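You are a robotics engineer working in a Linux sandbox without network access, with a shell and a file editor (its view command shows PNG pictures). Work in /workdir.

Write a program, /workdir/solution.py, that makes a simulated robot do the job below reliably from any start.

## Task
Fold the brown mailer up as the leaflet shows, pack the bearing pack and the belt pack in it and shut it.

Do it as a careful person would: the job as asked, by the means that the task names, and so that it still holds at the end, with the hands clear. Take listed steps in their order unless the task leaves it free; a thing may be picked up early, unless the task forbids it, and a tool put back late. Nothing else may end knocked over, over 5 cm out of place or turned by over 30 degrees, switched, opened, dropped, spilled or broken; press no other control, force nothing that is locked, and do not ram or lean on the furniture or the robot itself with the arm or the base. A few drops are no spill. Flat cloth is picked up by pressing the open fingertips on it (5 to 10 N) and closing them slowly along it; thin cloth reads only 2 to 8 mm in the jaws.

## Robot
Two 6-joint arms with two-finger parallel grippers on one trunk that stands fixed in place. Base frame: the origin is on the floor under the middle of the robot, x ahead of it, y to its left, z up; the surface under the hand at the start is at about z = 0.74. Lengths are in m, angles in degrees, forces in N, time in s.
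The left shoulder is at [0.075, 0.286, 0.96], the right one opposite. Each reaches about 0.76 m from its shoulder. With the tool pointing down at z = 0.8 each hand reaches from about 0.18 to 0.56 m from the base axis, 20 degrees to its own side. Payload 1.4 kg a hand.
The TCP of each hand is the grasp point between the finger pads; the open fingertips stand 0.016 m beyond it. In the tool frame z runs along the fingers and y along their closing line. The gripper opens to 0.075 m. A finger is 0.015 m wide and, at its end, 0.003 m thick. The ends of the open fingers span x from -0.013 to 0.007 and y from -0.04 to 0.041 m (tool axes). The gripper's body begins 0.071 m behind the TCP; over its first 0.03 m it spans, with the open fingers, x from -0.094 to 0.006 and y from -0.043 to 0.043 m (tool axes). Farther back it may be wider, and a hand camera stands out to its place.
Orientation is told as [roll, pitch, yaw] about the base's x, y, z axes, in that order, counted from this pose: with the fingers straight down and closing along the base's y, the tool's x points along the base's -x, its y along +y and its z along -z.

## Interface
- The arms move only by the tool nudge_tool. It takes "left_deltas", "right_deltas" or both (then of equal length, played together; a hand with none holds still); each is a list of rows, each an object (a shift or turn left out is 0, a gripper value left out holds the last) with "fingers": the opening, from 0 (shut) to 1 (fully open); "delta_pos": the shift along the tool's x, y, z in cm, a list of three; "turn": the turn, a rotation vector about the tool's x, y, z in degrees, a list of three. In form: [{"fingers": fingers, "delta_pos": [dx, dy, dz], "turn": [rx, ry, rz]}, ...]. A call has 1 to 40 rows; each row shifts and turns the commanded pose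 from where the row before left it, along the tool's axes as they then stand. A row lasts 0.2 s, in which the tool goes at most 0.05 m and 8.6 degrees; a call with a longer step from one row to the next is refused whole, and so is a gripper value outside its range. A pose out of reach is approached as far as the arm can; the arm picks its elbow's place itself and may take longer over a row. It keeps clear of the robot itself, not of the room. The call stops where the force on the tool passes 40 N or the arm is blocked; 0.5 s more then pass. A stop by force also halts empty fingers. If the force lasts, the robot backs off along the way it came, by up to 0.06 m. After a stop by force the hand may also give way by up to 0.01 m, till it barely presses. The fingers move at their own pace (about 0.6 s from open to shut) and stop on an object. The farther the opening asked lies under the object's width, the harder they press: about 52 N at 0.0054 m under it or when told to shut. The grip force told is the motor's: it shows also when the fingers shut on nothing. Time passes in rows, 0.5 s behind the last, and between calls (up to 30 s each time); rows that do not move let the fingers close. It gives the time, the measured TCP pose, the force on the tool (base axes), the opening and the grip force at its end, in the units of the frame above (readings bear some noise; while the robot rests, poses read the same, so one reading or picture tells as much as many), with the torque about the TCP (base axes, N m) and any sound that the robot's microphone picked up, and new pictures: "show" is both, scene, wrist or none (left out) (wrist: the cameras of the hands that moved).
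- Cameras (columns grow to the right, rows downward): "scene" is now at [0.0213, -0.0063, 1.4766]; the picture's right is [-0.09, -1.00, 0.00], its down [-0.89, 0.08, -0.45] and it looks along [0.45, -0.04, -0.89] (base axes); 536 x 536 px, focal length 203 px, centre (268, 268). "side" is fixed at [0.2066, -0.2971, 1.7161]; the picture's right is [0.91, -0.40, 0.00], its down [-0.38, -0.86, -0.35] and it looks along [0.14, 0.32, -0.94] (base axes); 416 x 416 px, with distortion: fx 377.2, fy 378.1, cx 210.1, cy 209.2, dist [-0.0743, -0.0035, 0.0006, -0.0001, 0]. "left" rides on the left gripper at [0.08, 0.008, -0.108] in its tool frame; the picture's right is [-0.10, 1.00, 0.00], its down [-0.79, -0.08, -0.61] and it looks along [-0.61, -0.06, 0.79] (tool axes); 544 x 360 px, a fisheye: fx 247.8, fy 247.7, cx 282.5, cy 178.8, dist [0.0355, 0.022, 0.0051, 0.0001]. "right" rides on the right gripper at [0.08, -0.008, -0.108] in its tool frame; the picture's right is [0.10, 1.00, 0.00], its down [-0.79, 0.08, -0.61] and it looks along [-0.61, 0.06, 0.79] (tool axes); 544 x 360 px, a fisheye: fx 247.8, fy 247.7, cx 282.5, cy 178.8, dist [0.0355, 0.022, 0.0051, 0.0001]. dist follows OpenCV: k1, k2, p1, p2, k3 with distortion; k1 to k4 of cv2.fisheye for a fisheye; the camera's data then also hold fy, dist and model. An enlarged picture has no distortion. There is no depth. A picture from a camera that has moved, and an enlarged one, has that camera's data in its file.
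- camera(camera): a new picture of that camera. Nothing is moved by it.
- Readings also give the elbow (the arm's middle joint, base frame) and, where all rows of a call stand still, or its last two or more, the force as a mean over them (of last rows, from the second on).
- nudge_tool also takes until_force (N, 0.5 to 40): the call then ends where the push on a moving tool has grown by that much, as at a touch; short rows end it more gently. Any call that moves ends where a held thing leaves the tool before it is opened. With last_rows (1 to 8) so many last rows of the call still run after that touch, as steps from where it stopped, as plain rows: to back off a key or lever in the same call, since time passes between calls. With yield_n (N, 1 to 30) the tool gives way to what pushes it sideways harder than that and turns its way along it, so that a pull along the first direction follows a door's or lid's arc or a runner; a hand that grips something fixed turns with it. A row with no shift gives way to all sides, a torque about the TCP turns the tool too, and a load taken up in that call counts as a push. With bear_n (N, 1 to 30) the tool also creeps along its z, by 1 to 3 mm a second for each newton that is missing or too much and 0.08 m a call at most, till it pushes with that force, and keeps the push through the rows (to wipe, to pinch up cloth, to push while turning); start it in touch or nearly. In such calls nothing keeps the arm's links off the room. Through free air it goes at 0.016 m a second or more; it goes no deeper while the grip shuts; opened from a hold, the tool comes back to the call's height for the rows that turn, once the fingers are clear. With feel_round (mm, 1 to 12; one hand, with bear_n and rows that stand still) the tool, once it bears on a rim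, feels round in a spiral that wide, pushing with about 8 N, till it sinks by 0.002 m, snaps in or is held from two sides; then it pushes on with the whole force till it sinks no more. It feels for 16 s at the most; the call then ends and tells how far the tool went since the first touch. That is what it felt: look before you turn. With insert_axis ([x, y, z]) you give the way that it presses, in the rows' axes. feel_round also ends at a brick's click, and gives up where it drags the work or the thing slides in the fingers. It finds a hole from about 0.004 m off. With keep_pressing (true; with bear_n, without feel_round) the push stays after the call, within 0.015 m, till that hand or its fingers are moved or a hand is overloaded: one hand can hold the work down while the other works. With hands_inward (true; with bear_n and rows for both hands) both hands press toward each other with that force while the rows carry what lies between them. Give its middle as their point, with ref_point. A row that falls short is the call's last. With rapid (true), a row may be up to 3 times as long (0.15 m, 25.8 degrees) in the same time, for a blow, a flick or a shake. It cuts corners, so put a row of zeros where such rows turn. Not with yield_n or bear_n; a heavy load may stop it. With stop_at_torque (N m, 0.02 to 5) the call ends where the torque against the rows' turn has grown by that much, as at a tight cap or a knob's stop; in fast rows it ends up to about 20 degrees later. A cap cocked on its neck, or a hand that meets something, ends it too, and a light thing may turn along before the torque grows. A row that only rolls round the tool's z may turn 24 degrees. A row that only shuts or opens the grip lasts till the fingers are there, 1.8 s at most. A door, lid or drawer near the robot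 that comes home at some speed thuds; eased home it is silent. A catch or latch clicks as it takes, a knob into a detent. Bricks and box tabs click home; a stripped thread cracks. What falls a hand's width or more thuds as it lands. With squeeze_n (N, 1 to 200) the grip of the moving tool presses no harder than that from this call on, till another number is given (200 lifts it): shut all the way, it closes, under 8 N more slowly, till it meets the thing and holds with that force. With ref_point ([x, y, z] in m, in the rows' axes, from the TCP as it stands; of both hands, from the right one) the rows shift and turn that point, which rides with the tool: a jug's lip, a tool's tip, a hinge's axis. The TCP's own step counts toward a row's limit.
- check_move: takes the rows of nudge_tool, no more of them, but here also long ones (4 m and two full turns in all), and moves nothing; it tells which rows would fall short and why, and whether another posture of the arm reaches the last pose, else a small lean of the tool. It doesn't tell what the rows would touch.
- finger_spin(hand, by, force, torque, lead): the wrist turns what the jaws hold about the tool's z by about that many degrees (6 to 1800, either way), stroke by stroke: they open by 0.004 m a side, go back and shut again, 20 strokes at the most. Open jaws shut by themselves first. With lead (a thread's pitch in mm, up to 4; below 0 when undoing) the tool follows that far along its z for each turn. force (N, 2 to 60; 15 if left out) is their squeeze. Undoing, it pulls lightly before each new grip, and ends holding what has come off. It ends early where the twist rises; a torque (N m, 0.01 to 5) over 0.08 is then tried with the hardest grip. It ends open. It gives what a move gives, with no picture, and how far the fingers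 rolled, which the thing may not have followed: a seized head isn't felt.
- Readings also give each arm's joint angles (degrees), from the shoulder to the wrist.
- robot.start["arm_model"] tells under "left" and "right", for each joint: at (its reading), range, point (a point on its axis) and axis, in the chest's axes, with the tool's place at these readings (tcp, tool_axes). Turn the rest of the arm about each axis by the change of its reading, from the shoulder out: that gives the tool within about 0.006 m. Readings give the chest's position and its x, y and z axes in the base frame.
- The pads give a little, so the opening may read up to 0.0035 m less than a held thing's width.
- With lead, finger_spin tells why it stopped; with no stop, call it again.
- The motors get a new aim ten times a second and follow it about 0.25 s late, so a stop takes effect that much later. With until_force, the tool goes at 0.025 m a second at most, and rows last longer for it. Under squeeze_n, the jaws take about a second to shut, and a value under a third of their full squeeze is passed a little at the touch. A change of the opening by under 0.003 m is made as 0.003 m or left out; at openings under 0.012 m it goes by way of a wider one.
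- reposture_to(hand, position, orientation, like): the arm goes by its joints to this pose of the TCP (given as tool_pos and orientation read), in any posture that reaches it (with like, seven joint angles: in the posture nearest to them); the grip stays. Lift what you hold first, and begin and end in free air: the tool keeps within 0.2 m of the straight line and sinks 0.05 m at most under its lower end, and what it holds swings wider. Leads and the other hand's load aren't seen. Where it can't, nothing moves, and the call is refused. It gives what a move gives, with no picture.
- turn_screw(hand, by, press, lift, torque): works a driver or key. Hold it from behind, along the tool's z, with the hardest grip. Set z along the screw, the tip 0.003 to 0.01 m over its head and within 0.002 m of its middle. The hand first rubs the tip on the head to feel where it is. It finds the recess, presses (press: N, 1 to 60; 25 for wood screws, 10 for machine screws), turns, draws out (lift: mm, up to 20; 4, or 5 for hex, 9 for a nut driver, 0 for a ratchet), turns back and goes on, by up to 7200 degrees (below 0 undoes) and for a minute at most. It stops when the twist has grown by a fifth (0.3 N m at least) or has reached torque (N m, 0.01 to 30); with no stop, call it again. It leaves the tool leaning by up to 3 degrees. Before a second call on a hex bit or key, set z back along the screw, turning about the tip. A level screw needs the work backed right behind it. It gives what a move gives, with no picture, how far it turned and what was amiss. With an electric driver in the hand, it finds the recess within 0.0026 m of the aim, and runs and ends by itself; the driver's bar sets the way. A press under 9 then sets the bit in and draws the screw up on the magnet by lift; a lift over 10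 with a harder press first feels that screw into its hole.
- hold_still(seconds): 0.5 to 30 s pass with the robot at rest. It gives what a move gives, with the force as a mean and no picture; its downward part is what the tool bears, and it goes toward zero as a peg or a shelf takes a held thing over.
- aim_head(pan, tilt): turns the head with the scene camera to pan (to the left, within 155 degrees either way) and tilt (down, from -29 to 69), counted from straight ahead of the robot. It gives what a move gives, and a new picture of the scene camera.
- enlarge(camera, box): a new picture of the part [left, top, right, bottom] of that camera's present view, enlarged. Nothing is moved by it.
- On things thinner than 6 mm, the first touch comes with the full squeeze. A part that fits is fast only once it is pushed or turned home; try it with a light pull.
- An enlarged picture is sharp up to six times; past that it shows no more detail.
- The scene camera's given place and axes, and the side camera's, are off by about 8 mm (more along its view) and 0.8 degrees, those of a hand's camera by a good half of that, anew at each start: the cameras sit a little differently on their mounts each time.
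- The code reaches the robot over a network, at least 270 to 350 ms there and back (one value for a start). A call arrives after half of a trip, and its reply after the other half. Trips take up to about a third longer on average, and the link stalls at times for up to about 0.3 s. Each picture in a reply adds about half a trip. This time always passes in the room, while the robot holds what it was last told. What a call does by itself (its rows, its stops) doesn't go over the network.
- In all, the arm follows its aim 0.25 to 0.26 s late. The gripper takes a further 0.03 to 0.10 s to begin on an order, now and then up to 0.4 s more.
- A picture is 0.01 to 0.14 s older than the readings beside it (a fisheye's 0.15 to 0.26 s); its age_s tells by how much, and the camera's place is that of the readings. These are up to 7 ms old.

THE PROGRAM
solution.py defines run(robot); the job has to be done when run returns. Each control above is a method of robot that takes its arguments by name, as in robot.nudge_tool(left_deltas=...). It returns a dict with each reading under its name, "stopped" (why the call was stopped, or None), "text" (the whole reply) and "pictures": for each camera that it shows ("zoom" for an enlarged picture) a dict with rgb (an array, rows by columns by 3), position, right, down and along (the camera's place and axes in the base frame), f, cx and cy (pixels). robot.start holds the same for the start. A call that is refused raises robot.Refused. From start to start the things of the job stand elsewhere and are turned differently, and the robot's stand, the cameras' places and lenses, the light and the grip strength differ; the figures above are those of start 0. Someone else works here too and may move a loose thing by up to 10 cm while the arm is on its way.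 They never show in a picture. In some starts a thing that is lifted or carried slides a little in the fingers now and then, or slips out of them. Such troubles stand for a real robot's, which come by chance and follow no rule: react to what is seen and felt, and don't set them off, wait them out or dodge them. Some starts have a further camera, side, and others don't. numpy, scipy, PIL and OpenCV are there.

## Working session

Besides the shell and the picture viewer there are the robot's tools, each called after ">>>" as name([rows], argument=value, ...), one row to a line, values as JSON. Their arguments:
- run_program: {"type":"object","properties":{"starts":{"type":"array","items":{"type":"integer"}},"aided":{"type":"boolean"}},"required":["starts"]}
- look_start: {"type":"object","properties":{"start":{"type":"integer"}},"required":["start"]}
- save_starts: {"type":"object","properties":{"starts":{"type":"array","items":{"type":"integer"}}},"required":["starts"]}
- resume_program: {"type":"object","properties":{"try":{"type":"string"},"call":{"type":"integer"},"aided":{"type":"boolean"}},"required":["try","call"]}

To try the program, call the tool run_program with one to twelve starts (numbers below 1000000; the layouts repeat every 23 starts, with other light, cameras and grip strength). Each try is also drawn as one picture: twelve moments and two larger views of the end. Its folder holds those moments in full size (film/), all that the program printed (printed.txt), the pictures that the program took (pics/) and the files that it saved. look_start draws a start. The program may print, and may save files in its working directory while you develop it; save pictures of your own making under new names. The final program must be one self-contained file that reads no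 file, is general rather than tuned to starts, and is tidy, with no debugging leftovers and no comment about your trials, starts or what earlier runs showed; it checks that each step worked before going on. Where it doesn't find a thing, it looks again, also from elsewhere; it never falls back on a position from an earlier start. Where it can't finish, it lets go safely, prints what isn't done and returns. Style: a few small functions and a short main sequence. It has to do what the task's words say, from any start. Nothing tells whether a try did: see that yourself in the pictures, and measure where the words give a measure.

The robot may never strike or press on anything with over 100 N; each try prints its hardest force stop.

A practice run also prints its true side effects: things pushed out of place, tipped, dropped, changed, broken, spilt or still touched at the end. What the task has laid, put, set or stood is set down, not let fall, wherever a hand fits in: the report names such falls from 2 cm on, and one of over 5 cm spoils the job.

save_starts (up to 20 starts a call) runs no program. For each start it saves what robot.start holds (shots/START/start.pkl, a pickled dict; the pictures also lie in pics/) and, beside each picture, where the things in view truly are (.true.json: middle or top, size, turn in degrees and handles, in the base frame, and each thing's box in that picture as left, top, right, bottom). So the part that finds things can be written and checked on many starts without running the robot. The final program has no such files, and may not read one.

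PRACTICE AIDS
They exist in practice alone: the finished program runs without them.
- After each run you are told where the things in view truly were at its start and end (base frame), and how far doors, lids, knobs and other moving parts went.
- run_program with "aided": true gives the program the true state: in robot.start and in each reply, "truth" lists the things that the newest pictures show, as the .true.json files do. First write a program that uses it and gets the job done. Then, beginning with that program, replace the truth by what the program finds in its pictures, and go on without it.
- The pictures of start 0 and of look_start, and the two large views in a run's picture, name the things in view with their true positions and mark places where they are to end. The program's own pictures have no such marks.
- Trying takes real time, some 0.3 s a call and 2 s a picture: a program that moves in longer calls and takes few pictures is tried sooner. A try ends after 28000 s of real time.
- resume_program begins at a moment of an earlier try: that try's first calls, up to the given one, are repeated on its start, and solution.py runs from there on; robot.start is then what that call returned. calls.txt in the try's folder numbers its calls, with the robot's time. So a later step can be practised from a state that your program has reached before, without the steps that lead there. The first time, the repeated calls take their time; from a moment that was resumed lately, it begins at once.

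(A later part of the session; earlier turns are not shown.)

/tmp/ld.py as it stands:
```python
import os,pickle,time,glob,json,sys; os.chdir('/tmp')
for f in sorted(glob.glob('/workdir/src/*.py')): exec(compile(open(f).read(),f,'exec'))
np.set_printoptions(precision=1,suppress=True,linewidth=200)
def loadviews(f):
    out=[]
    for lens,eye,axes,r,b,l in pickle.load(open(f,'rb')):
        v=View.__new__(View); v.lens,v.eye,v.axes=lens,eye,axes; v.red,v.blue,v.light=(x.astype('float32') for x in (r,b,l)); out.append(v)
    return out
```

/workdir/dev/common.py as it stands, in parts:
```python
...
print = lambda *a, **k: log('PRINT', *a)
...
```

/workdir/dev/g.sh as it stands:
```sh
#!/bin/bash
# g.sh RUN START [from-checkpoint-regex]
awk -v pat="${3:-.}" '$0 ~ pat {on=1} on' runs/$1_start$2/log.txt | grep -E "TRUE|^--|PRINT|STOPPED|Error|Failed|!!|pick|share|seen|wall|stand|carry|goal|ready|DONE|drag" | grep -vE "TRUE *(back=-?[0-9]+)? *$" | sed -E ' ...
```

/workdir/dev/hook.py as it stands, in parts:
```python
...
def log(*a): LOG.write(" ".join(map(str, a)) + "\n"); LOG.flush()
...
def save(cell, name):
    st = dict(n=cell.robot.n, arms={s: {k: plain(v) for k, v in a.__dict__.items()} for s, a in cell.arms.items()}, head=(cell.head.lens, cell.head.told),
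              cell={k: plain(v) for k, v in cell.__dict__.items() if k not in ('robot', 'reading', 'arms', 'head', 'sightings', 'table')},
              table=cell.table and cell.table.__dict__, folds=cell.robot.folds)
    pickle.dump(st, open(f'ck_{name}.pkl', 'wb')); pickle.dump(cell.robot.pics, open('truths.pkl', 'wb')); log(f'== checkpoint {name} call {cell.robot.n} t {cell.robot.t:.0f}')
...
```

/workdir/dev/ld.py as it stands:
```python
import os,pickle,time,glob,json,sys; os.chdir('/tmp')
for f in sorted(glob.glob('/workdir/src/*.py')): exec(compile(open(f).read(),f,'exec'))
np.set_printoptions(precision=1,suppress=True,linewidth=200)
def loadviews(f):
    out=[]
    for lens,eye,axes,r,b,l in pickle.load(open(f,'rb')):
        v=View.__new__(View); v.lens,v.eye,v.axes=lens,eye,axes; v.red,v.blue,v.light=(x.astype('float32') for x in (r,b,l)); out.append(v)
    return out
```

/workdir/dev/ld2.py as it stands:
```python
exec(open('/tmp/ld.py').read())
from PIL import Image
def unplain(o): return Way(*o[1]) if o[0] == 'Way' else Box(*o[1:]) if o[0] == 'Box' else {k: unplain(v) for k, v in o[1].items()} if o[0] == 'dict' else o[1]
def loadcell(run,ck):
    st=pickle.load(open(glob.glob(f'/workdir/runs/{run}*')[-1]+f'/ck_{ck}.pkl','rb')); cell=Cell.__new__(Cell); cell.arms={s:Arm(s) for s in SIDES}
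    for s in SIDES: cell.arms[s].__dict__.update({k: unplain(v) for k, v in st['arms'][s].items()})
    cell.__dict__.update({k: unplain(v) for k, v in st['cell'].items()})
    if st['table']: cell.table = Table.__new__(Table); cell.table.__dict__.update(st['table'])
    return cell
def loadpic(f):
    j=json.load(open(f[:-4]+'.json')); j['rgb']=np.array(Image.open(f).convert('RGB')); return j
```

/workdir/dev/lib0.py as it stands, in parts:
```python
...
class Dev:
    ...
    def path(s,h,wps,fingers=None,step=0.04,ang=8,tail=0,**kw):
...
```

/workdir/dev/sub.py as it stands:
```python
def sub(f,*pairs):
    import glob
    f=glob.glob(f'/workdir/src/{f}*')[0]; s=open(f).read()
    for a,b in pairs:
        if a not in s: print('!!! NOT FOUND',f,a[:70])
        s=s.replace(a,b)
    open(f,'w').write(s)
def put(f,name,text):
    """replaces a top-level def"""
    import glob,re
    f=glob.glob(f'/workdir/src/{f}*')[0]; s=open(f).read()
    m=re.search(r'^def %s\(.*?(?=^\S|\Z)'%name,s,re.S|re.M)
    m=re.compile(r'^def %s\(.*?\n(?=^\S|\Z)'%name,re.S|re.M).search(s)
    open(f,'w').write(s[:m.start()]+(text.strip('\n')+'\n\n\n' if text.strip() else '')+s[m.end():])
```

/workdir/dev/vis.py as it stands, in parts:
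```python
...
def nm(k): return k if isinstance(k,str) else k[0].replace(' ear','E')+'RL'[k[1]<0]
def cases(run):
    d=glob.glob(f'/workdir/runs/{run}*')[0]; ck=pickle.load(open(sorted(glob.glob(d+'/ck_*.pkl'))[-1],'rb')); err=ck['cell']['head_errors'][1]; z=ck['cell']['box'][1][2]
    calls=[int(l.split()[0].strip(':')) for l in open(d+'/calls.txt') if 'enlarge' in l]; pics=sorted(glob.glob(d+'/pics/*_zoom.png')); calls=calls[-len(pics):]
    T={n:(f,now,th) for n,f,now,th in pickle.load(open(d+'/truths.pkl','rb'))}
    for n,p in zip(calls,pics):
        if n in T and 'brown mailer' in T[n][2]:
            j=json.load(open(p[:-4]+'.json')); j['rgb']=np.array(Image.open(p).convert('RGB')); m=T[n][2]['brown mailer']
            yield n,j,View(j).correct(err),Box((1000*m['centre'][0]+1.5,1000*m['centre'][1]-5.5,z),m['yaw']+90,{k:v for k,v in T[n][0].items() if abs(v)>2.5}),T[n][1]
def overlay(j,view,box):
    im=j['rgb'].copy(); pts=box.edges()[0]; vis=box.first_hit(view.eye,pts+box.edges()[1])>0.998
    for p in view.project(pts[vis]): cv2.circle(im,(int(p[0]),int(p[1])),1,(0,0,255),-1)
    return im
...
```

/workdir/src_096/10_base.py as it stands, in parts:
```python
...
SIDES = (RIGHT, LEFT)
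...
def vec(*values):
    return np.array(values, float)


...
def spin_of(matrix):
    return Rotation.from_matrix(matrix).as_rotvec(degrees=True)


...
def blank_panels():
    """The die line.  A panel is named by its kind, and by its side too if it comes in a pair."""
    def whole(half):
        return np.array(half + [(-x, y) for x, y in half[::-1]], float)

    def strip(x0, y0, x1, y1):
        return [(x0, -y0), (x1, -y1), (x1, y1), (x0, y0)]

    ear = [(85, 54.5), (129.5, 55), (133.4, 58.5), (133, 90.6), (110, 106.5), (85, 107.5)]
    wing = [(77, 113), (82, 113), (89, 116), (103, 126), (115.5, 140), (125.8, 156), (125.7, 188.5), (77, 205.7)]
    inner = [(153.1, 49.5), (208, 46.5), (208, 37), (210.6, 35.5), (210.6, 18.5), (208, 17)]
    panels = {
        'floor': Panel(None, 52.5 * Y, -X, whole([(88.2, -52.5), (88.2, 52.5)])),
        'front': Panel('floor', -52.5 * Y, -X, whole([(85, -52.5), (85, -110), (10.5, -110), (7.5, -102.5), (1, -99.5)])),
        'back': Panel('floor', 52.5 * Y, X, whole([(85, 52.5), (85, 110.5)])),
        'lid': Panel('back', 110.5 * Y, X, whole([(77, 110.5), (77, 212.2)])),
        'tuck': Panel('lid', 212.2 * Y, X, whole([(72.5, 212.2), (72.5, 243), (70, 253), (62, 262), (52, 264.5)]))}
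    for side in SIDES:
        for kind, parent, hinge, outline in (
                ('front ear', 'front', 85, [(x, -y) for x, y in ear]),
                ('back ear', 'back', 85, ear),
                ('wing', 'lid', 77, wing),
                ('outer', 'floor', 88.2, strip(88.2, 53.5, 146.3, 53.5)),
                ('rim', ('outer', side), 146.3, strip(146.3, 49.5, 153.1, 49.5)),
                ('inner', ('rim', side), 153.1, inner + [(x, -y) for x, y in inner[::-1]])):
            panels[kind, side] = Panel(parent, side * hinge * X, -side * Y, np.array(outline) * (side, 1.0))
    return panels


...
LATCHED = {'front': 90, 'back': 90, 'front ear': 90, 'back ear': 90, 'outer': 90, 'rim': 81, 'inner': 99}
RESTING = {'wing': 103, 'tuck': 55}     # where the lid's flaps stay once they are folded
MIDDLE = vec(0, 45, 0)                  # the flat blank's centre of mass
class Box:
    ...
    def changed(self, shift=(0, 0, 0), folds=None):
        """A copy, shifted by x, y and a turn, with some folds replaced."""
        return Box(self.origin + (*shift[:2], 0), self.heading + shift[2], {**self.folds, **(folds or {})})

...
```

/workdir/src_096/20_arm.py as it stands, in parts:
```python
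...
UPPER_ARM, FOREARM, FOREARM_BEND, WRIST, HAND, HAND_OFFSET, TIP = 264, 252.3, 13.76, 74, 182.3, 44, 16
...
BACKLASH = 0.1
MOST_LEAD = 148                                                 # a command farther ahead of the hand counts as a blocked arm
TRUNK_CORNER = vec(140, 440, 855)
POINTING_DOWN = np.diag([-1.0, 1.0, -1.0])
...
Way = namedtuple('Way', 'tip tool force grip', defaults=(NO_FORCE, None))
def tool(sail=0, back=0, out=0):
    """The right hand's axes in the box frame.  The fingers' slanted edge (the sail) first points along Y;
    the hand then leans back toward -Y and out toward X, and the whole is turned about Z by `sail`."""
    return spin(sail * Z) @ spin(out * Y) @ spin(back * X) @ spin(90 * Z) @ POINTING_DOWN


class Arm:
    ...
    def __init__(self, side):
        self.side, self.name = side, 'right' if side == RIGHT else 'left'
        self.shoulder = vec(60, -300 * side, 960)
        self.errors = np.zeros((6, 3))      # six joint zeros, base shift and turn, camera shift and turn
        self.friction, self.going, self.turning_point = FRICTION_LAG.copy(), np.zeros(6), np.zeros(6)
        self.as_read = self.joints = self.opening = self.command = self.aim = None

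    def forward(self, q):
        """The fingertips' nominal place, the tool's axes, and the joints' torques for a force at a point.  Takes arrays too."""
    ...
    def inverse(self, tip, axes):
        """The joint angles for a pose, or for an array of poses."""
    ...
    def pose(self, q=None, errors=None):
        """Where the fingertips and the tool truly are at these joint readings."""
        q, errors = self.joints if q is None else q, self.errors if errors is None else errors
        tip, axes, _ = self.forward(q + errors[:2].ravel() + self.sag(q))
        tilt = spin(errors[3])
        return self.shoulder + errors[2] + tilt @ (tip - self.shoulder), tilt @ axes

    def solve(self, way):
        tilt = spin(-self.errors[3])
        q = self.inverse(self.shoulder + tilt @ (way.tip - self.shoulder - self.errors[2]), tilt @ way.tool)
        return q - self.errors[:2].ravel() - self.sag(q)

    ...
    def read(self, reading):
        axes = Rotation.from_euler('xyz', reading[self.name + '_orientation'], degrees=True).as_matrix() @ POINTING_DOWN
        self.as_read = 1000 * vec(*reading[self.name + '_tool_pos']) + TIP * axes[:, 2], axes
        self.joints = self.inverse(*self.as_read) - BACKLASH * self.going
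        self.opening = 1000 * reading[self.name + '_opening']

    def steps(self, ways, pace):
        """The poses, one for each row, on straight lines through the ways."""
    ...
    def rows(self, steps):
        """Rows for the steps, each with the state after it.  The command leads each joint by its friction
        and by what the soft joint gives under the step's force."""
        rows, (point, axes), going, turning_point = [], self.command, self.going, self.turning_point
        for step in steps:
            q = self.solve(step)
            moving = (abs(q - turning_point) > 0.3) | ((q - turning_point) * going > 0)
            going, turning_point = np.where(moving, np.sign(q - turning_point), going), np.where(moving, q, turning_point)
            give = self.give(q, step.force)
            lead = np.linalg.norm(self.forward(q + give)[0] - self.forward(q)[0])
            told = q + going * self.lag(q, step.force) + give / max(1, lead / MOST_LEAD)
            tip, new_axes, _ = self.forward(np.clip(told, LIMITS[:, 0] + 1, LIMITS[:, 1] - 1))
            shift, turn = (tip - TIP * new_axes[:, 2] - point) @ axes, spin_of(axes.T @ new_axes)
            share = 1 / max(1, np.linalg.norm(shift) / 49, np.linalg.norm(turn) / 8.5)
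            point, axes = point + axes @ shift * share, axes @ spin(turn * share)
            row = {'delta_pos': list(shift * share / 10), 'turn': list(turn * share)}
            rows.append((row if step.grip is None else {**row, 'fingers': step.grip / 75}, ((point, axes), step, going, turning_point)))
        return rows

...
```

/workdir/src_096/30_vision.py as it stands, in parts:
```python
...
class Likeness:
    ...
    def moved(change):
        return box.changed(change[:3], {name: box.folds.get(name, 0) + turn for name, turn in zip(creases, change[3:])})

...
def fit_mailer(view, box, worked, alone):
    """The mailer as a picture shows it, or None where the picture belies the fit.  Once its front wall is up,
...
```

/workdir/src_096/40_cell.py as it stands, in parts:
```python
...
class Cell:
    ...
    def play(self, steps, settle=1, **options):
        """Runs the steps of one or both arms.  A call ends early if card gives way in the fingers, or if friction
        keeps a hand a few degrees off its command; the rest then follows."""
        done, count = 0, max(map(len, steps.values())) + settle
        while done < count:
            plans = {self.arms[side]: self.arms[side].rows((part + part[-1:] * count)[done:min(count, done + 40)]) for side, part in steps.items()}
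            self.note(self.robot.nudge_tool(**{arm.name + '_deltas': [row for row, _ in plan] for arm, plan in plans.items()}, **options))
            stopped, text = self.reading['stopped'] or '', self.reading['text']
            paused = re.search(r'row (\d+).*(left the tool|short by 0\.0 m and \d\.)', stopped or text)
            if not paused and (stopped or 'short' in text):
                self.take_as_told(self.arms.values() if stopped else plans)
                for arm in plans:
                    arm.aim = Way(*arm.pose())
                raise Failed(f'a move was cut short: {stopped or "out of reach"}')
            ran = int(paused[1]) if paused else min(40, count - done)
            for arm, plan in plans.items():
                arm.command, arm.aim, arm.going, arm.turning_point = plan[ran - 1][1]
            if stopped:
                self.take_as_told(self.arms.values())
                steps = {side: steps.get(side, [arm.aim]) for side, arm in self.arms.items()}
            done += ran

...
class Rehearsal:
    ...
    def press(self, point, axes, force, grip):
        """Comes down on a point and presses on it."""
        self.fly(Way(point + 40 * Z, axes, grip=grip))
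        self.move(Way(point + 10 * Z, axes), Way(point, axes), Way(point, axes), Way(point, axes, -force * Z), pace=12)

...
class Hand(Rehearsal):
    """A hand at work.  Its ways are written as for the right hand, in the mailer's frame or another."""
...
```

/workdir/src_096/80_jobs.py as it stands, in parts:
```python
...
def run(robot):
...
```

```bash
cd /workdir; cat > /tmp/t.py <<'E'
exec(open('/workdir/dev/ld2.py').read())
import re
out=[]
for d in sorted(glob.glob('/workdir/runs/09[346]_*')):
    L=open(d+'/log.txt').read(); run=os.path.basename(d); MOST_LEAD=148 if run[:3]=='096' else 999; n=0
    for m in re.finditer(r'-- crease the lid crease_lid (-?1) (\d+)\n== checkpoint (pre2_\d+).*\n(\d+ .*)\n(.*)\n',L):
        if 'r aim' in m[4] and m[1]=='1': continue
        n+=1
        if n>1 and 'blocked' in m[5]: continue
        side=-int(m[1]); cell=loadcell(run,m[3]); a=cell.arms[side]; cell.sounds=[]
        t=tool(90,28,-26) if run>'094' else tool(90,35,-10)
        def play(steps,settle=1,**k):
            global last
            for s,st in steps.items():
                last=a.rows(st+st[-1:]*settle); a.command,a.aim,a.going,a.turning_point=last[-1][1]
        cell.play=play; a.learn_lag=lambda *x:None
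        Hand(cell,side).press(vec(0,88,5),t,15,0)
        q=a.solve(a.aim); tip,ax,_=a.forward(q); p,cax=a.command; told=a.inverse(p+TIP*cax[:,2],cax); off=p-(tip-TIP*ax[:,2])
        out.append((np.linalg.norm(off),f"{run} {side:2d} dq {told-q} off {off.round()} along {off@ax[:,2]:.0f} rot {np.linalg.norm(spin_of(ax.T@cax)):.1f} rows {len(last)} "+('BLOCKED' if 'blocked' in m[5] else '')))
for o,s in sorted(out): print(f'{o:.0f}',s)
E
python3 /tmp/t.py
```

```text
103 093_start65 -1 dq [ 0.3  7.5  4.5  0.4  6.  -0.5] off [-39.  51. -81.] along 55 rot 13.6 rows 10 
117 093_start47 -1 dq [ 0.4  7.7  5.   3.6  5.1 -0.2] off [-55.  61. -84.] along 49 rot 17.0 rows 10 
119 093_start64  1 dq [ 0.3  7.9  5.   3.4  4.9 -0.4] off [-54. -61. -87.] along 55 rot 16.9 rows 10 
120 093_start46  1 dq [ 0.1  7.8  5.   3.5  6.  -0.2] off [-52. -63. -87.] along 47 rot 17.3 rows 10 
120 093_start54 -1 dq [ 0.2  8.   5.1  2.9  5.6 -0.1] off [-50.  62. -90.] along 55 rot 16.9 rows 10 
121 093_start56  1 dq [ 0.2  8.   5.   2.5  6.3 -0. ] off [-49. -59. -93.] along 56 rot 16.7 rows 10 
121 094_start89 -1 dq [0.  6.6 4.4 8.3 3.8 1.1] off [-70.  66. -74.] along 26 rot 20.2 rows 10 
123 093_start67  1 dq [-0.   8.   5.1  3.6  5.  -0.1] off [-53. -62. -91.] along 55 rot 17.3 rows 10 
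124 093_start48  1 dq [0.3 8.  5.1 3.3 6.6 0.1] off [-51. -63. -94.] along 53 rot 17.7 rows 10 
131 093_start50  1 dq [0.1 8.  5.4 5.4 5.5 0.1] off [-59. -70. -93.] along 45 rot 19.5 rows 10 
142 096_start98 -1 dq [ 0.   7.   5.  10.3  1.7  1. ] off [-74.  77. -95.] along 19 rot 22.7 rows 10 
143 096_start95 -1 dq [0.1 7.2 5.1 9.7 2.2 0.9] off [-74.  77. -95.] along 24 rot 22.5 rows 10 
143 096_start104 -1 dq [-0.1  7.4  5.2  9.5  2.2  0.9] off [-75.  78. -94.] along 24 rot 22.5 rows 10 
145 096_start74 -1 dq [ 0.1  7.3  5.3 10.   2.7  1.2] off [-75.  79. -95.] along 25 rot 23.3 rows 10 
146 096_start91 -1 dq [0.3 8.1 5.2 7.1 3.9 0.8] off [ -58.   78. -110.] along 56 rot 21.2 rows 10 BLOCKED
146 094_start76  1 dq [0.1 7.6 5.5 9.9 4.3 1.3] off [-81. -79. -93.] along 26 rot 24.0 rows 10 
148 094_start84 -1 dq [ 0.1  7.5  5.6 10.   2.5  0.8] off [-80.  82. -94.] along 24 rot 23.5 rows 10 
148 096_start80 -1 dq [ 0.3  6.9  4.8  9.4 -1.1  0.6] off [ -49.   80. -115.] along 26 rot 21.2 rows 10 
150 096_start82 -1 dq [0.3 7.6 5.2 8.2 1.3 0.3] off [ -60.   78. -113.] along 44 rot 21.2 rows 10 BLOCKED
150 094_start84 -1 dq [ 0.2  7.7  5.6 10.2  2.5  0.8] off [-82.  83. -95.] along 25 rot 23.8 rows 10 BLOCKED
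151 096_start83 -1 dq [0.2 8.2 5.5 7.5 2.7 0.7] off [ -58.   83. -112.] along 56 rot 21.7 rows 10 BLOCKED
151 093_start57 -1 dq [0.3 8.6 5.7 7.4 4.7 0.3] off [ -59.   85. -110.] along 50 rot 22.4 rows 10 
153 094_start81 -1 dq [ 0.2  7.7  5.5 11.   2.1  0.8] off [-84.  85. -97.] along 20 rot 24.6 rows 10 BLOCKED
157 094_start70 -1 dq [ 0.4  7.9  5.7 10.9  1.9  1.1] off [-87.  85. -99.] along 25 rot 25.0 rows 10 
163 094_start72 -1 dq [ 0.2  8.1  5.9 11.4  2.5  1.2] off [ -87.   90. -105.] along 22 rot 26.0 rows 10 BLOCKED
165 094_start75 -1 dq [-0.   8.3  5.8 11.7  2.7  1.3] off [ -88.   89. -106.] along 20 rot 26.5 rows 10 BLOCKED
166 094_start74 -1 dq [ 0.1  8.5  5.9 11.2  3.4  1.3] off [ -86.   90. -109.] along 30 rot 26.4 rows 10 
171 094_start91 -1 dq [0.3 9.3 6.2 8.4 4.2 0.9] off [ -70.   92. -126.] along 61 rot 24.8 rows 10 BLOCKED
```

```bash
cd /workdir; python3 - <<'E'
exec(open('/workdir/dev/sub.py').read())
sub('20',("MOST_LEAD = 148                                                 # a command farther ahead of the hand counts as a blocked arm\n",""),
("lead / MOST_LEAD","lead / self.most_lead"),
("""        self.as_read = self.joints""","""        self.most_lead = 148                # a command that is too far ahead of the hand is taken for a blocked arm
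        self.as_read = self.joints"""))
sub('40',("""                    arm.aim = Way(*arm.pose())
                raise""","""                    arm.aim = Way(*arm.pose())
                    arm.most_lead *= 0.9 if 'blocked' in stopped else 1
                raise"""))
E
grep -l PRINT runs/096_start{80,98,95,104,74}/log.txt; W=150 dev/g.sh 096 80 | grep -v "^ goal" | head -120
```

```text
runs/096_start80/log.txt
 [3] TRUE [0.289, -0.323, 0.741] -48.0 tilt 0 back=-0
 ready [ 292.5 -320.1 742.1] -47 edge 284 inward -44 end -381 {'belt pack': (array([ 137., -555.]), 16), 'bearing pack': (array([ 402., -113.]), 153)}
 wall draw nearer
 pick belt pack 1 0 [ 203. -522.8]
 pick bearing pack 1 33 [ 401.4 -111.9]
 drag 1 (355-474j) (413-316j)
 [66] TRUE [0.296, -0.219, 0.742] -29.0 tilt 0 back=-0
 seen [ 296.5 -216.9 742.1] -27.9 
-- crease the lid crease_lid 1 9
-- crease the lid crease_lid 1 9
 [100] TRUE [0.295, -0.219, 0.742] -29.0 tilt 0 back=-0 lid=8
 seen [ 297.3 -214.6 743.3] -27.8 lid=6
-- raise the back wall raise_back_wall 1 4
 [110] TRUE [0.29, -0.215, 0.742] -33.0 tilt 0 back=24 lid=12 tuck=1
 seen [ 292. -210.8 743.3] -31.7 lid=-7 back=33
 drag 1 (286-278j) (405-204j)
 [115] TRUE [0.379, -0.162, 0.742] -29.0 tilt 0 back=21
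 seen [ 379.4 -156.6 743.3] -27.4 lid=8 back=20
-- lift the front wall lift_front_wall -1 13
 [126] TRUE [0.391, -0.162, 0.742] -33.0 tilt 0 back=19 front=12
 seen [ 390.8 -156.7 743.3] -31.5 front=11
PRINT lift the front wall: the result is not as it should be
-- lift the front wall lift_front_wall -1 19
 [137] TRUE [0.396, -0.162, 0.742] -36.0 tilt 0 back=18 front=29
 seen [ 396.5 -156.8 743.3] -34.4 front=28
-- fold the front wall up fold_front_wall -1 20
 [147] TRUE [0.397, -0.162, 0.742] -36.0 tilt 0 back=19 front=78 frontEL=-15 frontER=-15
 seen [ 397.1 -156.3 743.3] -34.5 front=77 frontER=-15 frontEL=-14
 carry
 [154] TRUE [0.395, -0.134, 0.742] -25.0 tilt 0 frontER=-14
 seen [ 394. -129.3 743.3] -24.0 
-- fold the back wall up fold_back_wall 1 13
 [159] TRUE [0.395, -0.134, 0.748] -25.0 tilt 3 back=76 lid=25 backEL=-1 outerL=2
 [161] TRUE [0.395, -0.134, 0.741] -25.0 tilt 0 back=138 lid=27 backEL=-4 backER=-4 outerL=-0
 [163] TRUE back=145 lid=18 backEL=-17 backER=-17
 [165] TRUE back=152 front=49 lid=16 backEL=-38 backER=-38 frontER=-6
 [167] TRUE backEL=-26 backER=-21 frontEL=-14 frontER=-10
 [171] TRUE [0.395, -0.134, 0.742] -25.0 tilt 0 front=62
 seen [ 388.7 -126.2 743.3] -24.5 lid=-17 back=115 front=72 frontER=-10
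 carry
 [178] TRUE [0.449, -0.062, 0.741] -15.0 tilt 0 front=78 frontER=-8
 seen [446.5 -56.9 743.3] -13.2 lid=-31 back=123 front=78
-- fold two ears in fold_ears 1 6
 [184] TRUE [0.447, -0.061, 0.742] -14.0 tilt 1 back=85 front=92
 seen [444. -55.8 743.3] -12.4 lid=-34 back=123
 [197] TRUE [0.445, -0.061, 0.742] -14.0 tilt 0 front=79 frontER=88
 seen [442.9 -55. 743.3] -12.6 lid=19 back=73 frontER=90 backER=86
 carry
 [204] TRUE [0.413, -0.12, 0.742] 5.0 tilt 0 backEL=-25
 seen [ 412.6 -114.6 743.3] 6.8 
-- fold two ears in fold_ears -1 13
 [208] TRUE [0.405, -0.12, 0.742] 5.0 tilt 0 back=78 front=92 backER=85
 seen [ 403.9 -114.2 743.3] 6.4 lid=18 back=78
 stand lid up 78 18
 [213] TRUE back=89 lid=-1
 [226] TRUE [0.405, -0.119, 0.742] 5.0 tilt 0 front=79 backEL=86 frontEL=87
 seen [ 403.8 -113.8 743.3] 6.6 back=67 frontEL=86 backEL=87
-- lift a side flap lift_side_flap 1 9
 [230] TRUE [0.406, -0.119, 0.742] 6.0 tilt 0 back=69 front=91
 seen [ 405.6 -113.3 743.3] 7.5 
 [239] TRUE [0.411, -0.116, 0.741] 6.0 tilt 0 front=79 innerR=1 outerR=34 rimR=1
 seen [ 409.8 -109.6 743.3] 7.8 outerR=34
 carry
 [246] TRUE [0.414, -0.102, 0.741] -5.0 tilt 0 
 seen [412.3 -96.3 743.3] -4.2 frontEL=93
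-- roll a side wall in roll_side_wall 1 6
 [251] TRUE [0.413, -0.102, 0.742] -4.0 tilt 0 back=74 front=92
 seen [411.2 -95.2 743.3] -2.9 lid=2 back=75 outerR=31 rimR=5 innerR=-1
 stand lid up 75 2
 [256] TRUE [0.413, -0.102, 0.742] -5.0 tilt 0 back=90 lid=-2
 [259] TRUE [0.413, -0.104, 0.742] -5.0 tilt 0 back=88 backER=89 frontER=89 innerR=38 outerR=88 rimR=98
 !! 264 stopped in row 5 (right hand): the held thing left the tool; the commanded pose is now the measured one row 5 (right hand): the held thing lef
 !! 265 None ['heard: click, click']
 [271] TRUE [0.409, -0.108, 0.741] -5.0 tilt 0 innerR=98 outerR=90 rimR=82
 seen [ 408.2 -101.8 743.3] -4.1 outerR=90 rimR=81 innerR=99
-- lift a side flap lift_side_flap -1 20
 [275] TRUE [0.404, -0.106, 0.742] -6.0 tilt 0 back=88 lid=-1
 seen [ 403.1 -101.3 743.3] -5.0 
 [284] TRUE [0.403, -0.119, 0.741] -8.0 tilt 0 innerL=1 outerL=30 rimL=1
 seen [ 402.4 -113.3 743.3] -6.5 outerL=31
-- roll a side wall in roll_side_wall -1 8
 [289] TRUE [0.4, -0.119, 0.741] -9.0 tilt 0 back=89
 seen [ 398.8 -113.8 743.3] -7.9 lid=-1 back=90 outerL=28 rimL=-17 innerL=23
 [291] TRUE [0.401, -0.117, 0.742] -9.0 tilt 0 backEL=89 frontEL=89 innerL=38 outerL=88 rimL=98
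 !! 293 stopped in row 5 (left hand): the held thing left the tool; the commanded pose is now the measured one row 5 (left hand): the held thing left 
 !! 297 None ['heard: click, click']
 [303] TRUE [0.399, -0.113, 0.741] -7.0 tilt 0 innerL=97 outerL=90 rimL=82
 seen [ 397.8 -107. 743.3] -6.0 outerL=90 rimL=81 innerL=99
-- belt pack reach_berths 1 20
 pick belt pack 1 33 [ 294.9 -640.5]
 [313] TRUE back=89 tuck=-1
 seen [ 398. -107. 743.3] -5.9 
 [320] TRUE [0.398, -0.116, 0.741] -5.0 tilt 0 
 seen [ 397.1 -110.4 743.3] -3.3 
-- bearing pack reach_berths 1 20
 pick bearing pack 1 33 [ 183.1 -624.8]
 [332] TRUE back=90 lid=-2
 seen [ 397.1 -110.5 743.3] -3.3 
 [339] TRUE [0.399, -0.117, 0.741] -5.0 tilt 0 
 seen [ 397.8 -111.2 743.3] -3.3 
-- fold the tuck flap fold_tuck -1 8
 [344] TRUE [0.393, -0.117, 0.742] -5.0 tilt 0 back=90 front=91
 seen [ 392.4 -111.1 743.3] -3.5 
 [357] TRUE [0.393, -0.115, 0.741] -5.0 tilt 0 
 seen [ 392.5 -109.3 743.3] -3.3 lid=3 tuck=38
 seen [ 392.4 -109.3 743.3] -3.3 tuck=55
-- fold the wings fold_wings 1 9
 [362] TRUE [0.396, -0.116, 0.742] -5.0 tilt 0 back=90 lid=4 tuck=61
 seen [ 394.1 -109.4 743.3] -3.2 
 [386] TRUE [0.398, -0.13, 0.741] -3.0 tilt 0 wingL=103 wingR=103
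 seen [ 397.9 -123.8 743.3] -1.3 lid=26
-- shut the lid shut_lid 1 18
 [389] TRUE [0.398, -0.13, 0.741] -2.0 tilt 0 back=90 lid=25
 seen [ 397.2 -123.8 743.3] -0.6 
 [395] TRUE [0.401, -0.131, 0.741] 0.0 tilt 0 back=91 front=90 lid=70 tuck=103
 [397] TRUE [0.399, -0.132, 0.741] 0.0 tilt 0 back=91 lid=91 tuck=88
 seen [ 398. -125.3 743.3] 1.6 lid=107
ALL DONE 404 1143s
```

```bash
cd /workdir; sed -n '/^class Likeness/,/^def adjust/p' src/30_vision.py; cat dev/vis.py | head -40
```

```text
class Likeness:
    """Scores how well a mailer explains a picture: by the card that it covers, and by the dark lines of its cut edges."""

    def __init__(self, view):
        self.view = view
        lines = cv2.morphologyEx(view.light, cv2.MORPH_BLACKHAT, np.ones((7, 7)))
        self.card = cv2.morphologyEx(((view.red > 0.31) & (view.light > 2.9)).astype('uint8'), cv2.MORPH_CLOSE, np.ones((5, 5))) > 0
        self.table = is_table(view.red, view.blue, view.light) & ~self.card
        self.worth = (1.3 * self.card - 0.7 * self.table - 0.3).astype('float32')
        self.lines = cv2.GaussianBlur(np.clip(4 * lines - 0.5, 0, 1) * self.card, (0, 0), 2)

    def cover(self, box):
        mask = np.zeros(self.card.shape, 'uint8')
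        for name, (axes, origin) in box.frames().items():
            corners = np.round(8 * self.view.project(origin + PANELS[name].outline @ axes[:, :2].T) - 4).astype('int32')
            cv2.fillPoly(mask, [corners], 1, shift=3)
        return mask

    def score(self, box):
        points, outward, _ = (part[IS_CUT] for part in box.edges())
        facing = np.clip(2 * dot(outward, unit(self.view.eye - points)), 0, 1) * (box.first_hit(self.view.eye, points + outward) > 1)
        column, row = np.clip(self.view.project(points), 0, vec(*self.card.shape[::-1]) - 1).astype(int).T
        return cv2.sumElems(self.worth * self.cover(box))[0] + 40 * facing @ self.lines[row, column]

    def flaw(self, box):
        """The share of the mailer's area that is seen to be table, or by which the card is seen to reach beyond it."""
        cover, margin = self.cover(box), np.ones((9, 9))
        blobs = cv2.connectedComponents(self.card.astype('uint8'))[1]
        beyond = np.isin(blobs, blobs[self.card & (cover > 0)]) & (cv2.dilate(cover, margin, iterations=4) > cv2.dilate(cover, margin))
        beyond &= cv2.dilate(self.table.astype('uint8'), margin, iterations=2) > 0
        return ((self.table & (cv2.erode(cover, margin) > 0)).sum() + beyond.sum()) / max(1, cover.sum())


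def fit_folds(likeness, box, worked, alone):
    """Fits the mailer's place and its folds to a picture; the creases just worked on may have any angle,
    and the others may have given a little, unless the first are to be fitted alone.  Returns the merit and the mailer."""
    def moved(change):
        return box.changed(change[:3], {name: box.folds.get(name, 0) + turn for name, turn in zip(creases, change[3:])})

    def merit(guess):
        return likeness.score(guess) - sum(abs(guess.folds[name] - expected.get(name, 0)) * (1.5 if name in worked else 5) for name in creases)

    view, expected = likeness.view, box.folds
    creases = [name for name in CREASES if (name in worked or name in expected and not alone) and not box.is_settled(name)]
    doubts = [15] * 3 + [1.5 if name == 'front' or 'ear' in name[0] else 15 for name in creases]
    for side in (side for side in SIDES if ('inner', side) in creases and ('inner', side) in worked):
        box = max((box.changed(folds={('outer', side): outer, ('rim', side): 0.42 * curl, ('inner', side): 0.58 * curl})
                   for outer in range(20, 91, 10) for curl in (0, 60, 90, 120, 179)), key=merit)
    for reaches, stride in (((25, 12), 5), ((8, 4), 3), ((3,), 1.5)):
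        for reach in reaches:
            match = match_outline(view, box, reach, lambda red, blue, light: red < 0.25)
            box = moved(least_squares(lambda change: np.r_[misfit(view, edge_points(moved(change), match), match), change / doubts],
                                      np.zeros(len(doubts)), loss='cauchy', f_scale=max(0.7, reach / 5), max_nfev=6).x)
        for name in creases:
            angles = [box.folds[name] + stride * step for step in range(-3, 4)]
            if stride > 4:
                angles += list(range(-50 if 'ear' in name[0] else -10, 125, 5) if name in worked else expected[name] + np.arange(-30, 21, 5))
            box = max((box.changed(folds={name: angle}) for angle in angles), key=merit)
    return merit(box), box


def fit_mailer(view, box, worked, alone):
    """The mailer as a picture shows it, or None where the picture belies the fit.  Once its front wall is up,
    it may have rocked onto a back wall that is only half raised."""
    likeness, back = Likeness(view), box.folds.get('back', 0)
    rocks = (0, back) if box.folds.get('front', 0) > 50 > back else (0,)
    box = max((fit_folds(likeness, box.changed(folds={'floor': rock}), worked, alone) for rock in rocks), key=lambda fit: fit[0])[1]
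    return box if likeness.flaw(box) < 0.03 and likeness.card[likeness.cover(box) > 0].mean() > 0.35 else None


ARM_DOUBT = vec([1, 1.5, 1.5], [2.5, 2.5, 2.5], [5, 5, 5], [1, 1, 1], [4, 4, 4], [0.5, 0.5, 0.5])
HEAD_DOUBT = vec([10, 10, 15], [0.9, 0.9, 0.9])


def adjust(sightings, arms, head_errors, table):
"""python3 dev/vis.py RUN [calls] : refit stored zoom pictures from perturbed truth; overlay sheet in /tmp/a.png"""
exec(open('/tmp/ld.py').read())
from PIL import Image
def nm(k): return k if isinstance(k,str) else k[0].replace(' ear','E')+'RL'[k[1]<0]
def cases(run):
    d=glob.glob(f'/workdir/runs/{run}*')[0]; ck=pickle.load(open(sorted(glob.glob(d+'/ck_*.pkl'))[-1],'rb')); err=ck['cell']['head_errors'][1]; z=ck['cell']['box'][1][2]
    calls=[int(l.split()[0].strip(':')) for l in open(d+'/calls.txt') if 'enlarge' in l]; pics=sorted(glob.glob(d+'/pics/*_zoom.png')); calls=calls[-len(pics):]
    T={n:(f,now,th) for n,f,now,th in pickle.load(open(d+'/truths.pkl','rb'))}
    for n,p in zip(calls,pics):
        if n in T and 'brown mailer' in T[n][2]:
            j=json.load(open(p[:-4]+'.json')); j['rgb']=np.array(Image.open(p).convert('RGB')); m=T[n][2]['brown mailer']
            yield n,j,View(j).correct(err),Box((1000*m['centre'][0]+1.5,1000*m['centre'][1]-5.5,z),m['yaw']+90,{k:v for k,v in T[n][0].items() if abs(v)>2.5}),T[n][1]
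def overlay(j,view,box):
    im=j['rgb'].copy(); pts=box.edges()[0]; vis=box.first_hit(view.eye,pts+box.edges()[1])>0.998
    for p in view.project(pts[vis]): cv2.circle(im,(int(p[0]),int(p[1])),1,(0,0,255),-1)
    return im
if __name__=='__main__':
    rng=np.random.default_rng(0); ims=[]
    for a in sys.argv[1:]:
        run,*want=a.split(',')
        for n,j,view,true,now in cases(run):
            if want and str(n) not in want: continue
            worked=[k for k in PANELS if 'ear' in k[0] and k[1]>0]
            g=true.changed(rng.normal(0,1,3)*(6,6,2),{k:v+rng.normal(0,7) for k,v in true.folds.items()}|{k:85 for k in worked})
            t=time.time(); fl=[]; F=Likeness.flaw; Likeness.flaw=lambda s,b:fl.append((F(s,b),b)) or fl[-1][0]; b=fit_mailer(view,g,worked); Likeness.flaw=F; ok=b is not None; b=fl[-1][1]
            print(run,n,'OK ' if ok else 'BAD',f'{fl[-1][0]:.3f} {time.time()-t:.1f}s',np.r_[(b.origin-true.origin)[:2],b.heading-true.heading],' '.join(f'{nm(k)}={v:.0f}/{true.folds.get(k,0):.0f}{"" if k in now else "?"}' for k,v in b.folds.items()))
            ims.append(overlay(j,view,b))
    ims=ims[:12]; ims+= [ims[0]*0]*(-len(ims)%3); Image.fromarray(np.vstack([np.hstack([cv2.resize(i,(536,536)) for i in ims[k:k+3]]) for k in range(0,len(ims),3)])).save('/tmp/a.png')
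```

```bash
cd /workdir; cat > /tmp/t.py <<'E'
exec(open('/workdir/dev/vis.py').read().split("if __name__")[0])
run='096_start80'; cell=loadcell(run,'j5') if 0 else None
exec(open('/workdir/dev/ld2.py').read())
cell=loadcell(run,sorted(glob.glob(f'/workdir/runs/{run}/ck_pre6*'))[-1].split('ck_')[1][:-4]); ims=[]
for n,j,view,true,now in cases(run):
    if n==171:
        g=cell.box.changed(folds={'back':85,'lid':4})
        b=fit_mailer(view,g,('back','lid'),False); print(b.origin,{nm(k):round(v) for k,v in b.folds.items()},{nm(k):round(v) for k,v in now.items()}); ims+=[j['rgb'],overlay(j,view,b)]
Image.fromarray(np.hstack(ims)).save('/tmp/a.png')
E
python3 /tmp/t.py; python3 - <<'E'
exec(open('/workdir/dev/sub.py').read())
sub('30',("""    def moved(change):
        return box.changed(change[:3], {name: box.folds.get(name, 0) + turn for name, turn in zip(creases, change[3:])})
""","""    def moved(change):
        return box.changed(change[:3], {name: min(box.folds.get(name, 0) + turn, STEEPEST.get(name, 180)) for name, turn in zip(creases, change[3:])})
"""),
("for angle in angles), key=merit)","for angle in np.minimum(angles, STEEPEST.get(name, 180))), key=merit)"))
sub('10',("RESTING = {","STEEPEST = {'front': 95, 'back': 92}    # these walls spring back from any more\nRESTING = {"))
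E
python3 /tmp/t.py
```

```text
Traceback (most recent call last):
  File "/tmp/t.py", line 4, in <module>
    cell=loadcell(run,sorted(glob.glob(f'/workdir/runs/{run}/ck_pre6*'))[-1].split('ck_')[1][:-4]); ims=[]
                      ~~~~~~~~~~~~~~~~~~~~~~~~~~~~~~~~~~~~~~~~~~~~~~~~~~^^^^
IndexError: list index out of range
Traceback (most recent call last):
  File "/tmp/t.py", line 4, in <module>
    cell=loadcell(run,sorted(glob.glob(f'/workdir/runs/{run}/ck_pre6*'))[-1].split('ck_')[1][:-4]); ims=[]
                      ~~~~~~~~~~~~~~~~~~~~~~~~~~~~~~~~~~~~~~~~~~~~~~~~~~^^^^
IndexError: list index out of range
```

View /tmp/a.png

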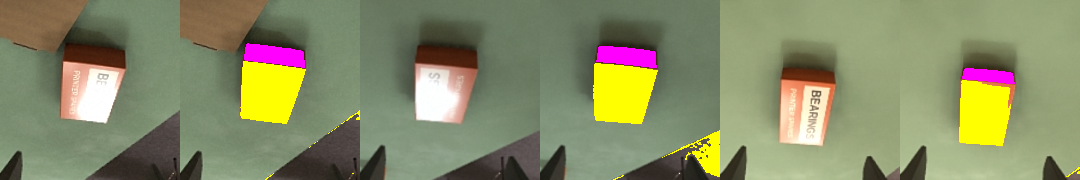

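```bash
cd /workdir; ls runs/096_start80/*.pkl | xargs -n1 basename | tr '\n' ' '; sed -i "s/^cell=loadcell(run,sorted.*/cell=loadcell(run,'j5'); cell.box=cell.box.changed((-3,27,10.4)); ims=[]/" /tmp/t.py; python3 /tmp/t.py
```

```text
ck_cal.pkl ck_j0.pkl ck_j1.pkl ck_j10.pkl ck_j11.pkl ck_j12.pkl ck_j13.pkl ck_j14.pkl ck_j15.pkl ck_j16.pkl ck_j17.pkl ck_j2.pkl ck_j3.pkl ck_j4.pkl ck_j5.pkl ck_j6.pkl ck_j7.pkl ck_j8.pkl ck_j9.pkl ck_pre10_246.pkl ck_pre11_271.pkl ck_pre12_284.pkl ck_pre15_340.pkl ck_pre16_358.pkl ck_pre17_386.pkl ck_pre2_66.pkl ck_pre2_90.pkl ck_pre3_100.pkl ck_pre4_115.pkl ck_pre4_126.pkl ck_pre5_137.pkl ck_pre6_154.pkl ck_pre7_180.pkl ck_pre8_204.pkl ck_pre9_226.pkl truths.pkl Traceback (most recent call last):
  File "/tmp/t.py", line 4, in <module>
    cell=loadcell(run,'j5'); cell.box=cell.box.changed((-3,27,10.4)); ims=[]
  File "<string>", line 5, in loadcell
IndexError: list index out of range
```

View /tmp/a.png

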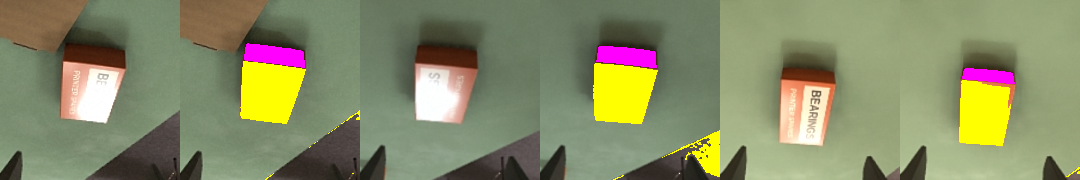

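```bash
cd /workdir; cat > /tmp/t.py <<'E'
exec(open('/workdir/dev/ld2.py').read())
exec(open('/workdir/dev/vis.py').read().split("if __name__")[0])
R='096_start80'; cell=loadcell(R,'pre6_154'); ims=[]
for n,j,view,true,now in cases(R):
    if n==171:
      ims.append(j['rgb'])
      for lim in (180,92):
        STEEPEST['back']=lim
        g=cell.box.changed(folds={'back':85,'lid':4})
        b=fit_mailer(view,g,('back','lid'),False); print(b.origin,{nm(k):round(v) for k,v in b.folds.items()},{nm(k):round(v) for k,v in now.items()}); ims+=[overlay(j,view,b)]
Image.fromarray(np.hstack(ims)).save('/tmp/a.png')
E
python3 /tmp/t.py
```

```text
[ 388.7 -126.2  743.3] {'lid': -17, 'floor': 0, 'back': 115, 'front': 72, 'frontER': -10, 'frontEL': -15} {'innerR': 0, 'rimR': 0, 'frontER': -11, 'wingR': 0, 'outerR': 0, 'backER': -21, 'frontEL': -14, 'innerL': 1, 'tuck': 1, 'rimL': -1, 'lid': 15, 'front': 62}
[ 388.6 -126.3  743.3] {'lid': 23, 'floor': 0, 'back': 85, 'front': 73, 'frontER': -10, 'frontEL': -16} {'innerR': 0, 'rimR': 0, 'frontER': -11, 'wingR': 0, 'outerR': 0, 'backER': -21, 'frontEL': -14, 'innerL': 1, 'tuck': 1, 'rimL': -1, 'lid': 15, 'front': 62}
```

View /tmp/a.png

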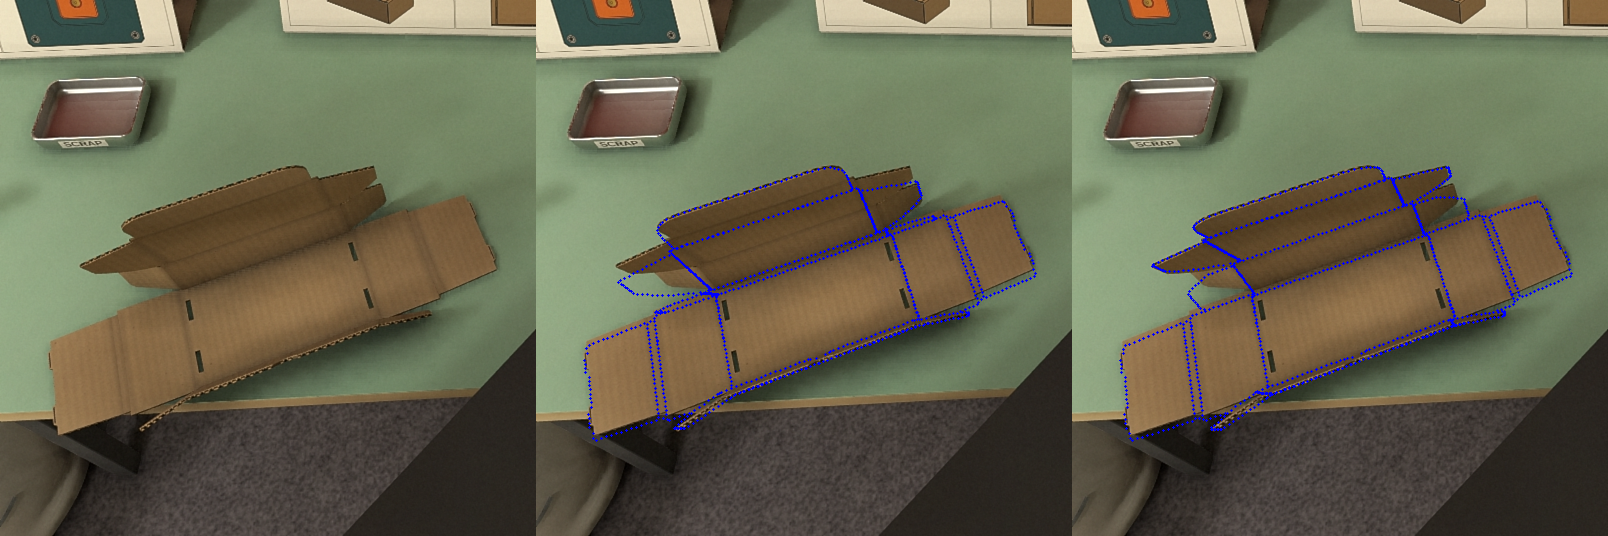

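```bash
cd /workdir; cat > /tmp/t.py <<'E'
exec(open('/workdir/dev/ld2.py').read())
exec(open('/workdir/dev/vis.py').read().split("if __name__")[0])
for d in sorted(glob.glob('/workdir/runs/09[346]_*')):
    R=os.path.basename(d); pre=sorted(glob.glob(d+'/ck_pre6*'))
    if not pre or not os.path.exists(d+'/ck_j6.pkl'): continue
    cell=loadcell(R,pre[-1].split('ck_')[1][:-4]); N=pickle.load(open(d+'/ck_j6.pkl','rb'))['n']; off=None
    for n,j,view,true,now in cases(R):
        if n<=int(pre[-1].split('_')[-1][:-4]): off=np.r_[(cell.box.origin-true.origin)[:2],cell.box.heading-true.heading]
        if n==N:
            s=''
            for ears in ({},{('back ear',k):-22 for k in SIDES}):
                f={'back':85,'lid':4,**ears}; b=fit_mailer(view,cell.box.changed(folds=f),tuple(f),False)
                s+=f"{np.r_[(b.origin-true.origin)[:2],b.heading-true.heading]-off} b{b.folds['back']:.0f} l{b.folds['lid']:.0f} f{b.folds['front']:.0f} {[round(b.folds[k]) for k in ears]} | " if b else 'None | '
            print(R,s,{nm(k):round(v) for k,v in now.items() if k in ('back','lid','front') or 'back ear' in k})
E
python3 /tmp/t.py
```

```text
093_start46 [ 0.1 -0.4  0.1] b92 l3 f76 [] | [ 0.2 -0.3  0.1] b92 l3 f77 [-40, -30] |  {'front': 77, 'backEL': -29}
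093_start48 [-0.  -0.5  0. ] b92 l3 f79 [] | [ 0.  -0.5  0. ] b92 l3 f79 [-30, -37] |  {'front': 79, 'backEL': -37}
093_start50 [-0.5  0.  -0.1] b92 l3 f74 [] | [-0.4  0.  -0.1] b92 l3 f74 [-29, -39] |  {'backEL': -37, 'front': 73}
093_start54 [-0.6 -0.  -0.2] b92 l2 f75 [] | [-0.5 -0.  -0.2] b92 l2 f75 [-28, -38] |  {'backER': -27, 'front': 75, 'lid': -1}
093_start56 [ 0.6 -0.3 -0.2] b92 l3 f79 [] | [ 0.7 -0.2 -0.2] b92 l3 f79 [-31, -39] |  {'backER': -28}
093_start64 [ 0.7 -0.8  0.3] b92 l2 f77 [] | [ 0.8 -0.8  0.3] b92 l2 f76 [-38, -28] |  {'front': 77, 'backEL': -27, 'lid': -1}
093_start65 [-0.  1.  0.] b92 l3 f72 [] | [0.1 1.  0. ] b92 l3 f73 [-29, -38] |  {'backER': -29}
093_start67 [-0.2 -0.1  0.1] b92 l2 f76 [] | [-0.1 -0.1  0.1] b92 l2 f76 [-39, -29] |  {'front': 76, 'backEL': -27}
094_start70 [-0.4  0.3  0.3] b91 l3 f75 [] | [-0.3  0.4  0.3] b91 l2 f75 [-23, -32] |  {'backER': -22, 'backEL': -30}
094_start74 [ 0.1  0.4 -0.1] b90 l10 f72 [] | [ 0.2  0.4 -0.1] b90 l10 f72 [-21, -28] |  {'backER': -19, 'front': 72, 'lid': 8}
094_start76 [ 0.7 -0.3 -0.1] b90 l4 f78 [] | [ 0.8 -0.3 -0.1] b90 l4 f77 [-20, -28] |  {'backER': -20}
094_start84 [-0.1 -0.3 -0.1] b90 l6 f74 [] | [ 0.  -0.3 -0.1] b90 l6 f74 [-21, -28] |  {'backER': -20}
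094_start89 [-0.8  0.3  0.1] b90 l14 f69 [] | [-0.7  0.3  0.1] b90 l14 f69 [-20, -27] |  {'backEL': -24}
096_start104 [-0.1 -0.6 -0. ] b89 l6 f75 [] | [ 0.  -0.6 -0. ] b90 l5 f75 [-29, -21] |  {'backEL': -20}
096_start74 [-0.2  0.4 -0.1] b90 l13 f70 [] | [-0.1  0.4 -0.1] b90 l13 f70 [-20, -27] |  {'backER': -18, 'front': 68, 'lid': 11}
096_start80 [-5.4  3.  -0.4] b85 l23 f73 [] | [-5.3  2.9 -0.6] b86 l22 f68 [-32, -33] |  {'backER': -21, 'lid': 15, 'front': 62}
096_start95 [-0.5  0.2 -0.1] b89 l2 f77 [] | [-0.4  0.2 -0.1] b90 l2 f77 [-24, -30] |  {'backEL': -29}
096_start98 [ 0.7  0.  -0. ] b90 l7 f75 [] | [ 0.8  0.  -0. ] b90 l6 f75 [-20, -28] |  {'backER': -20}
```

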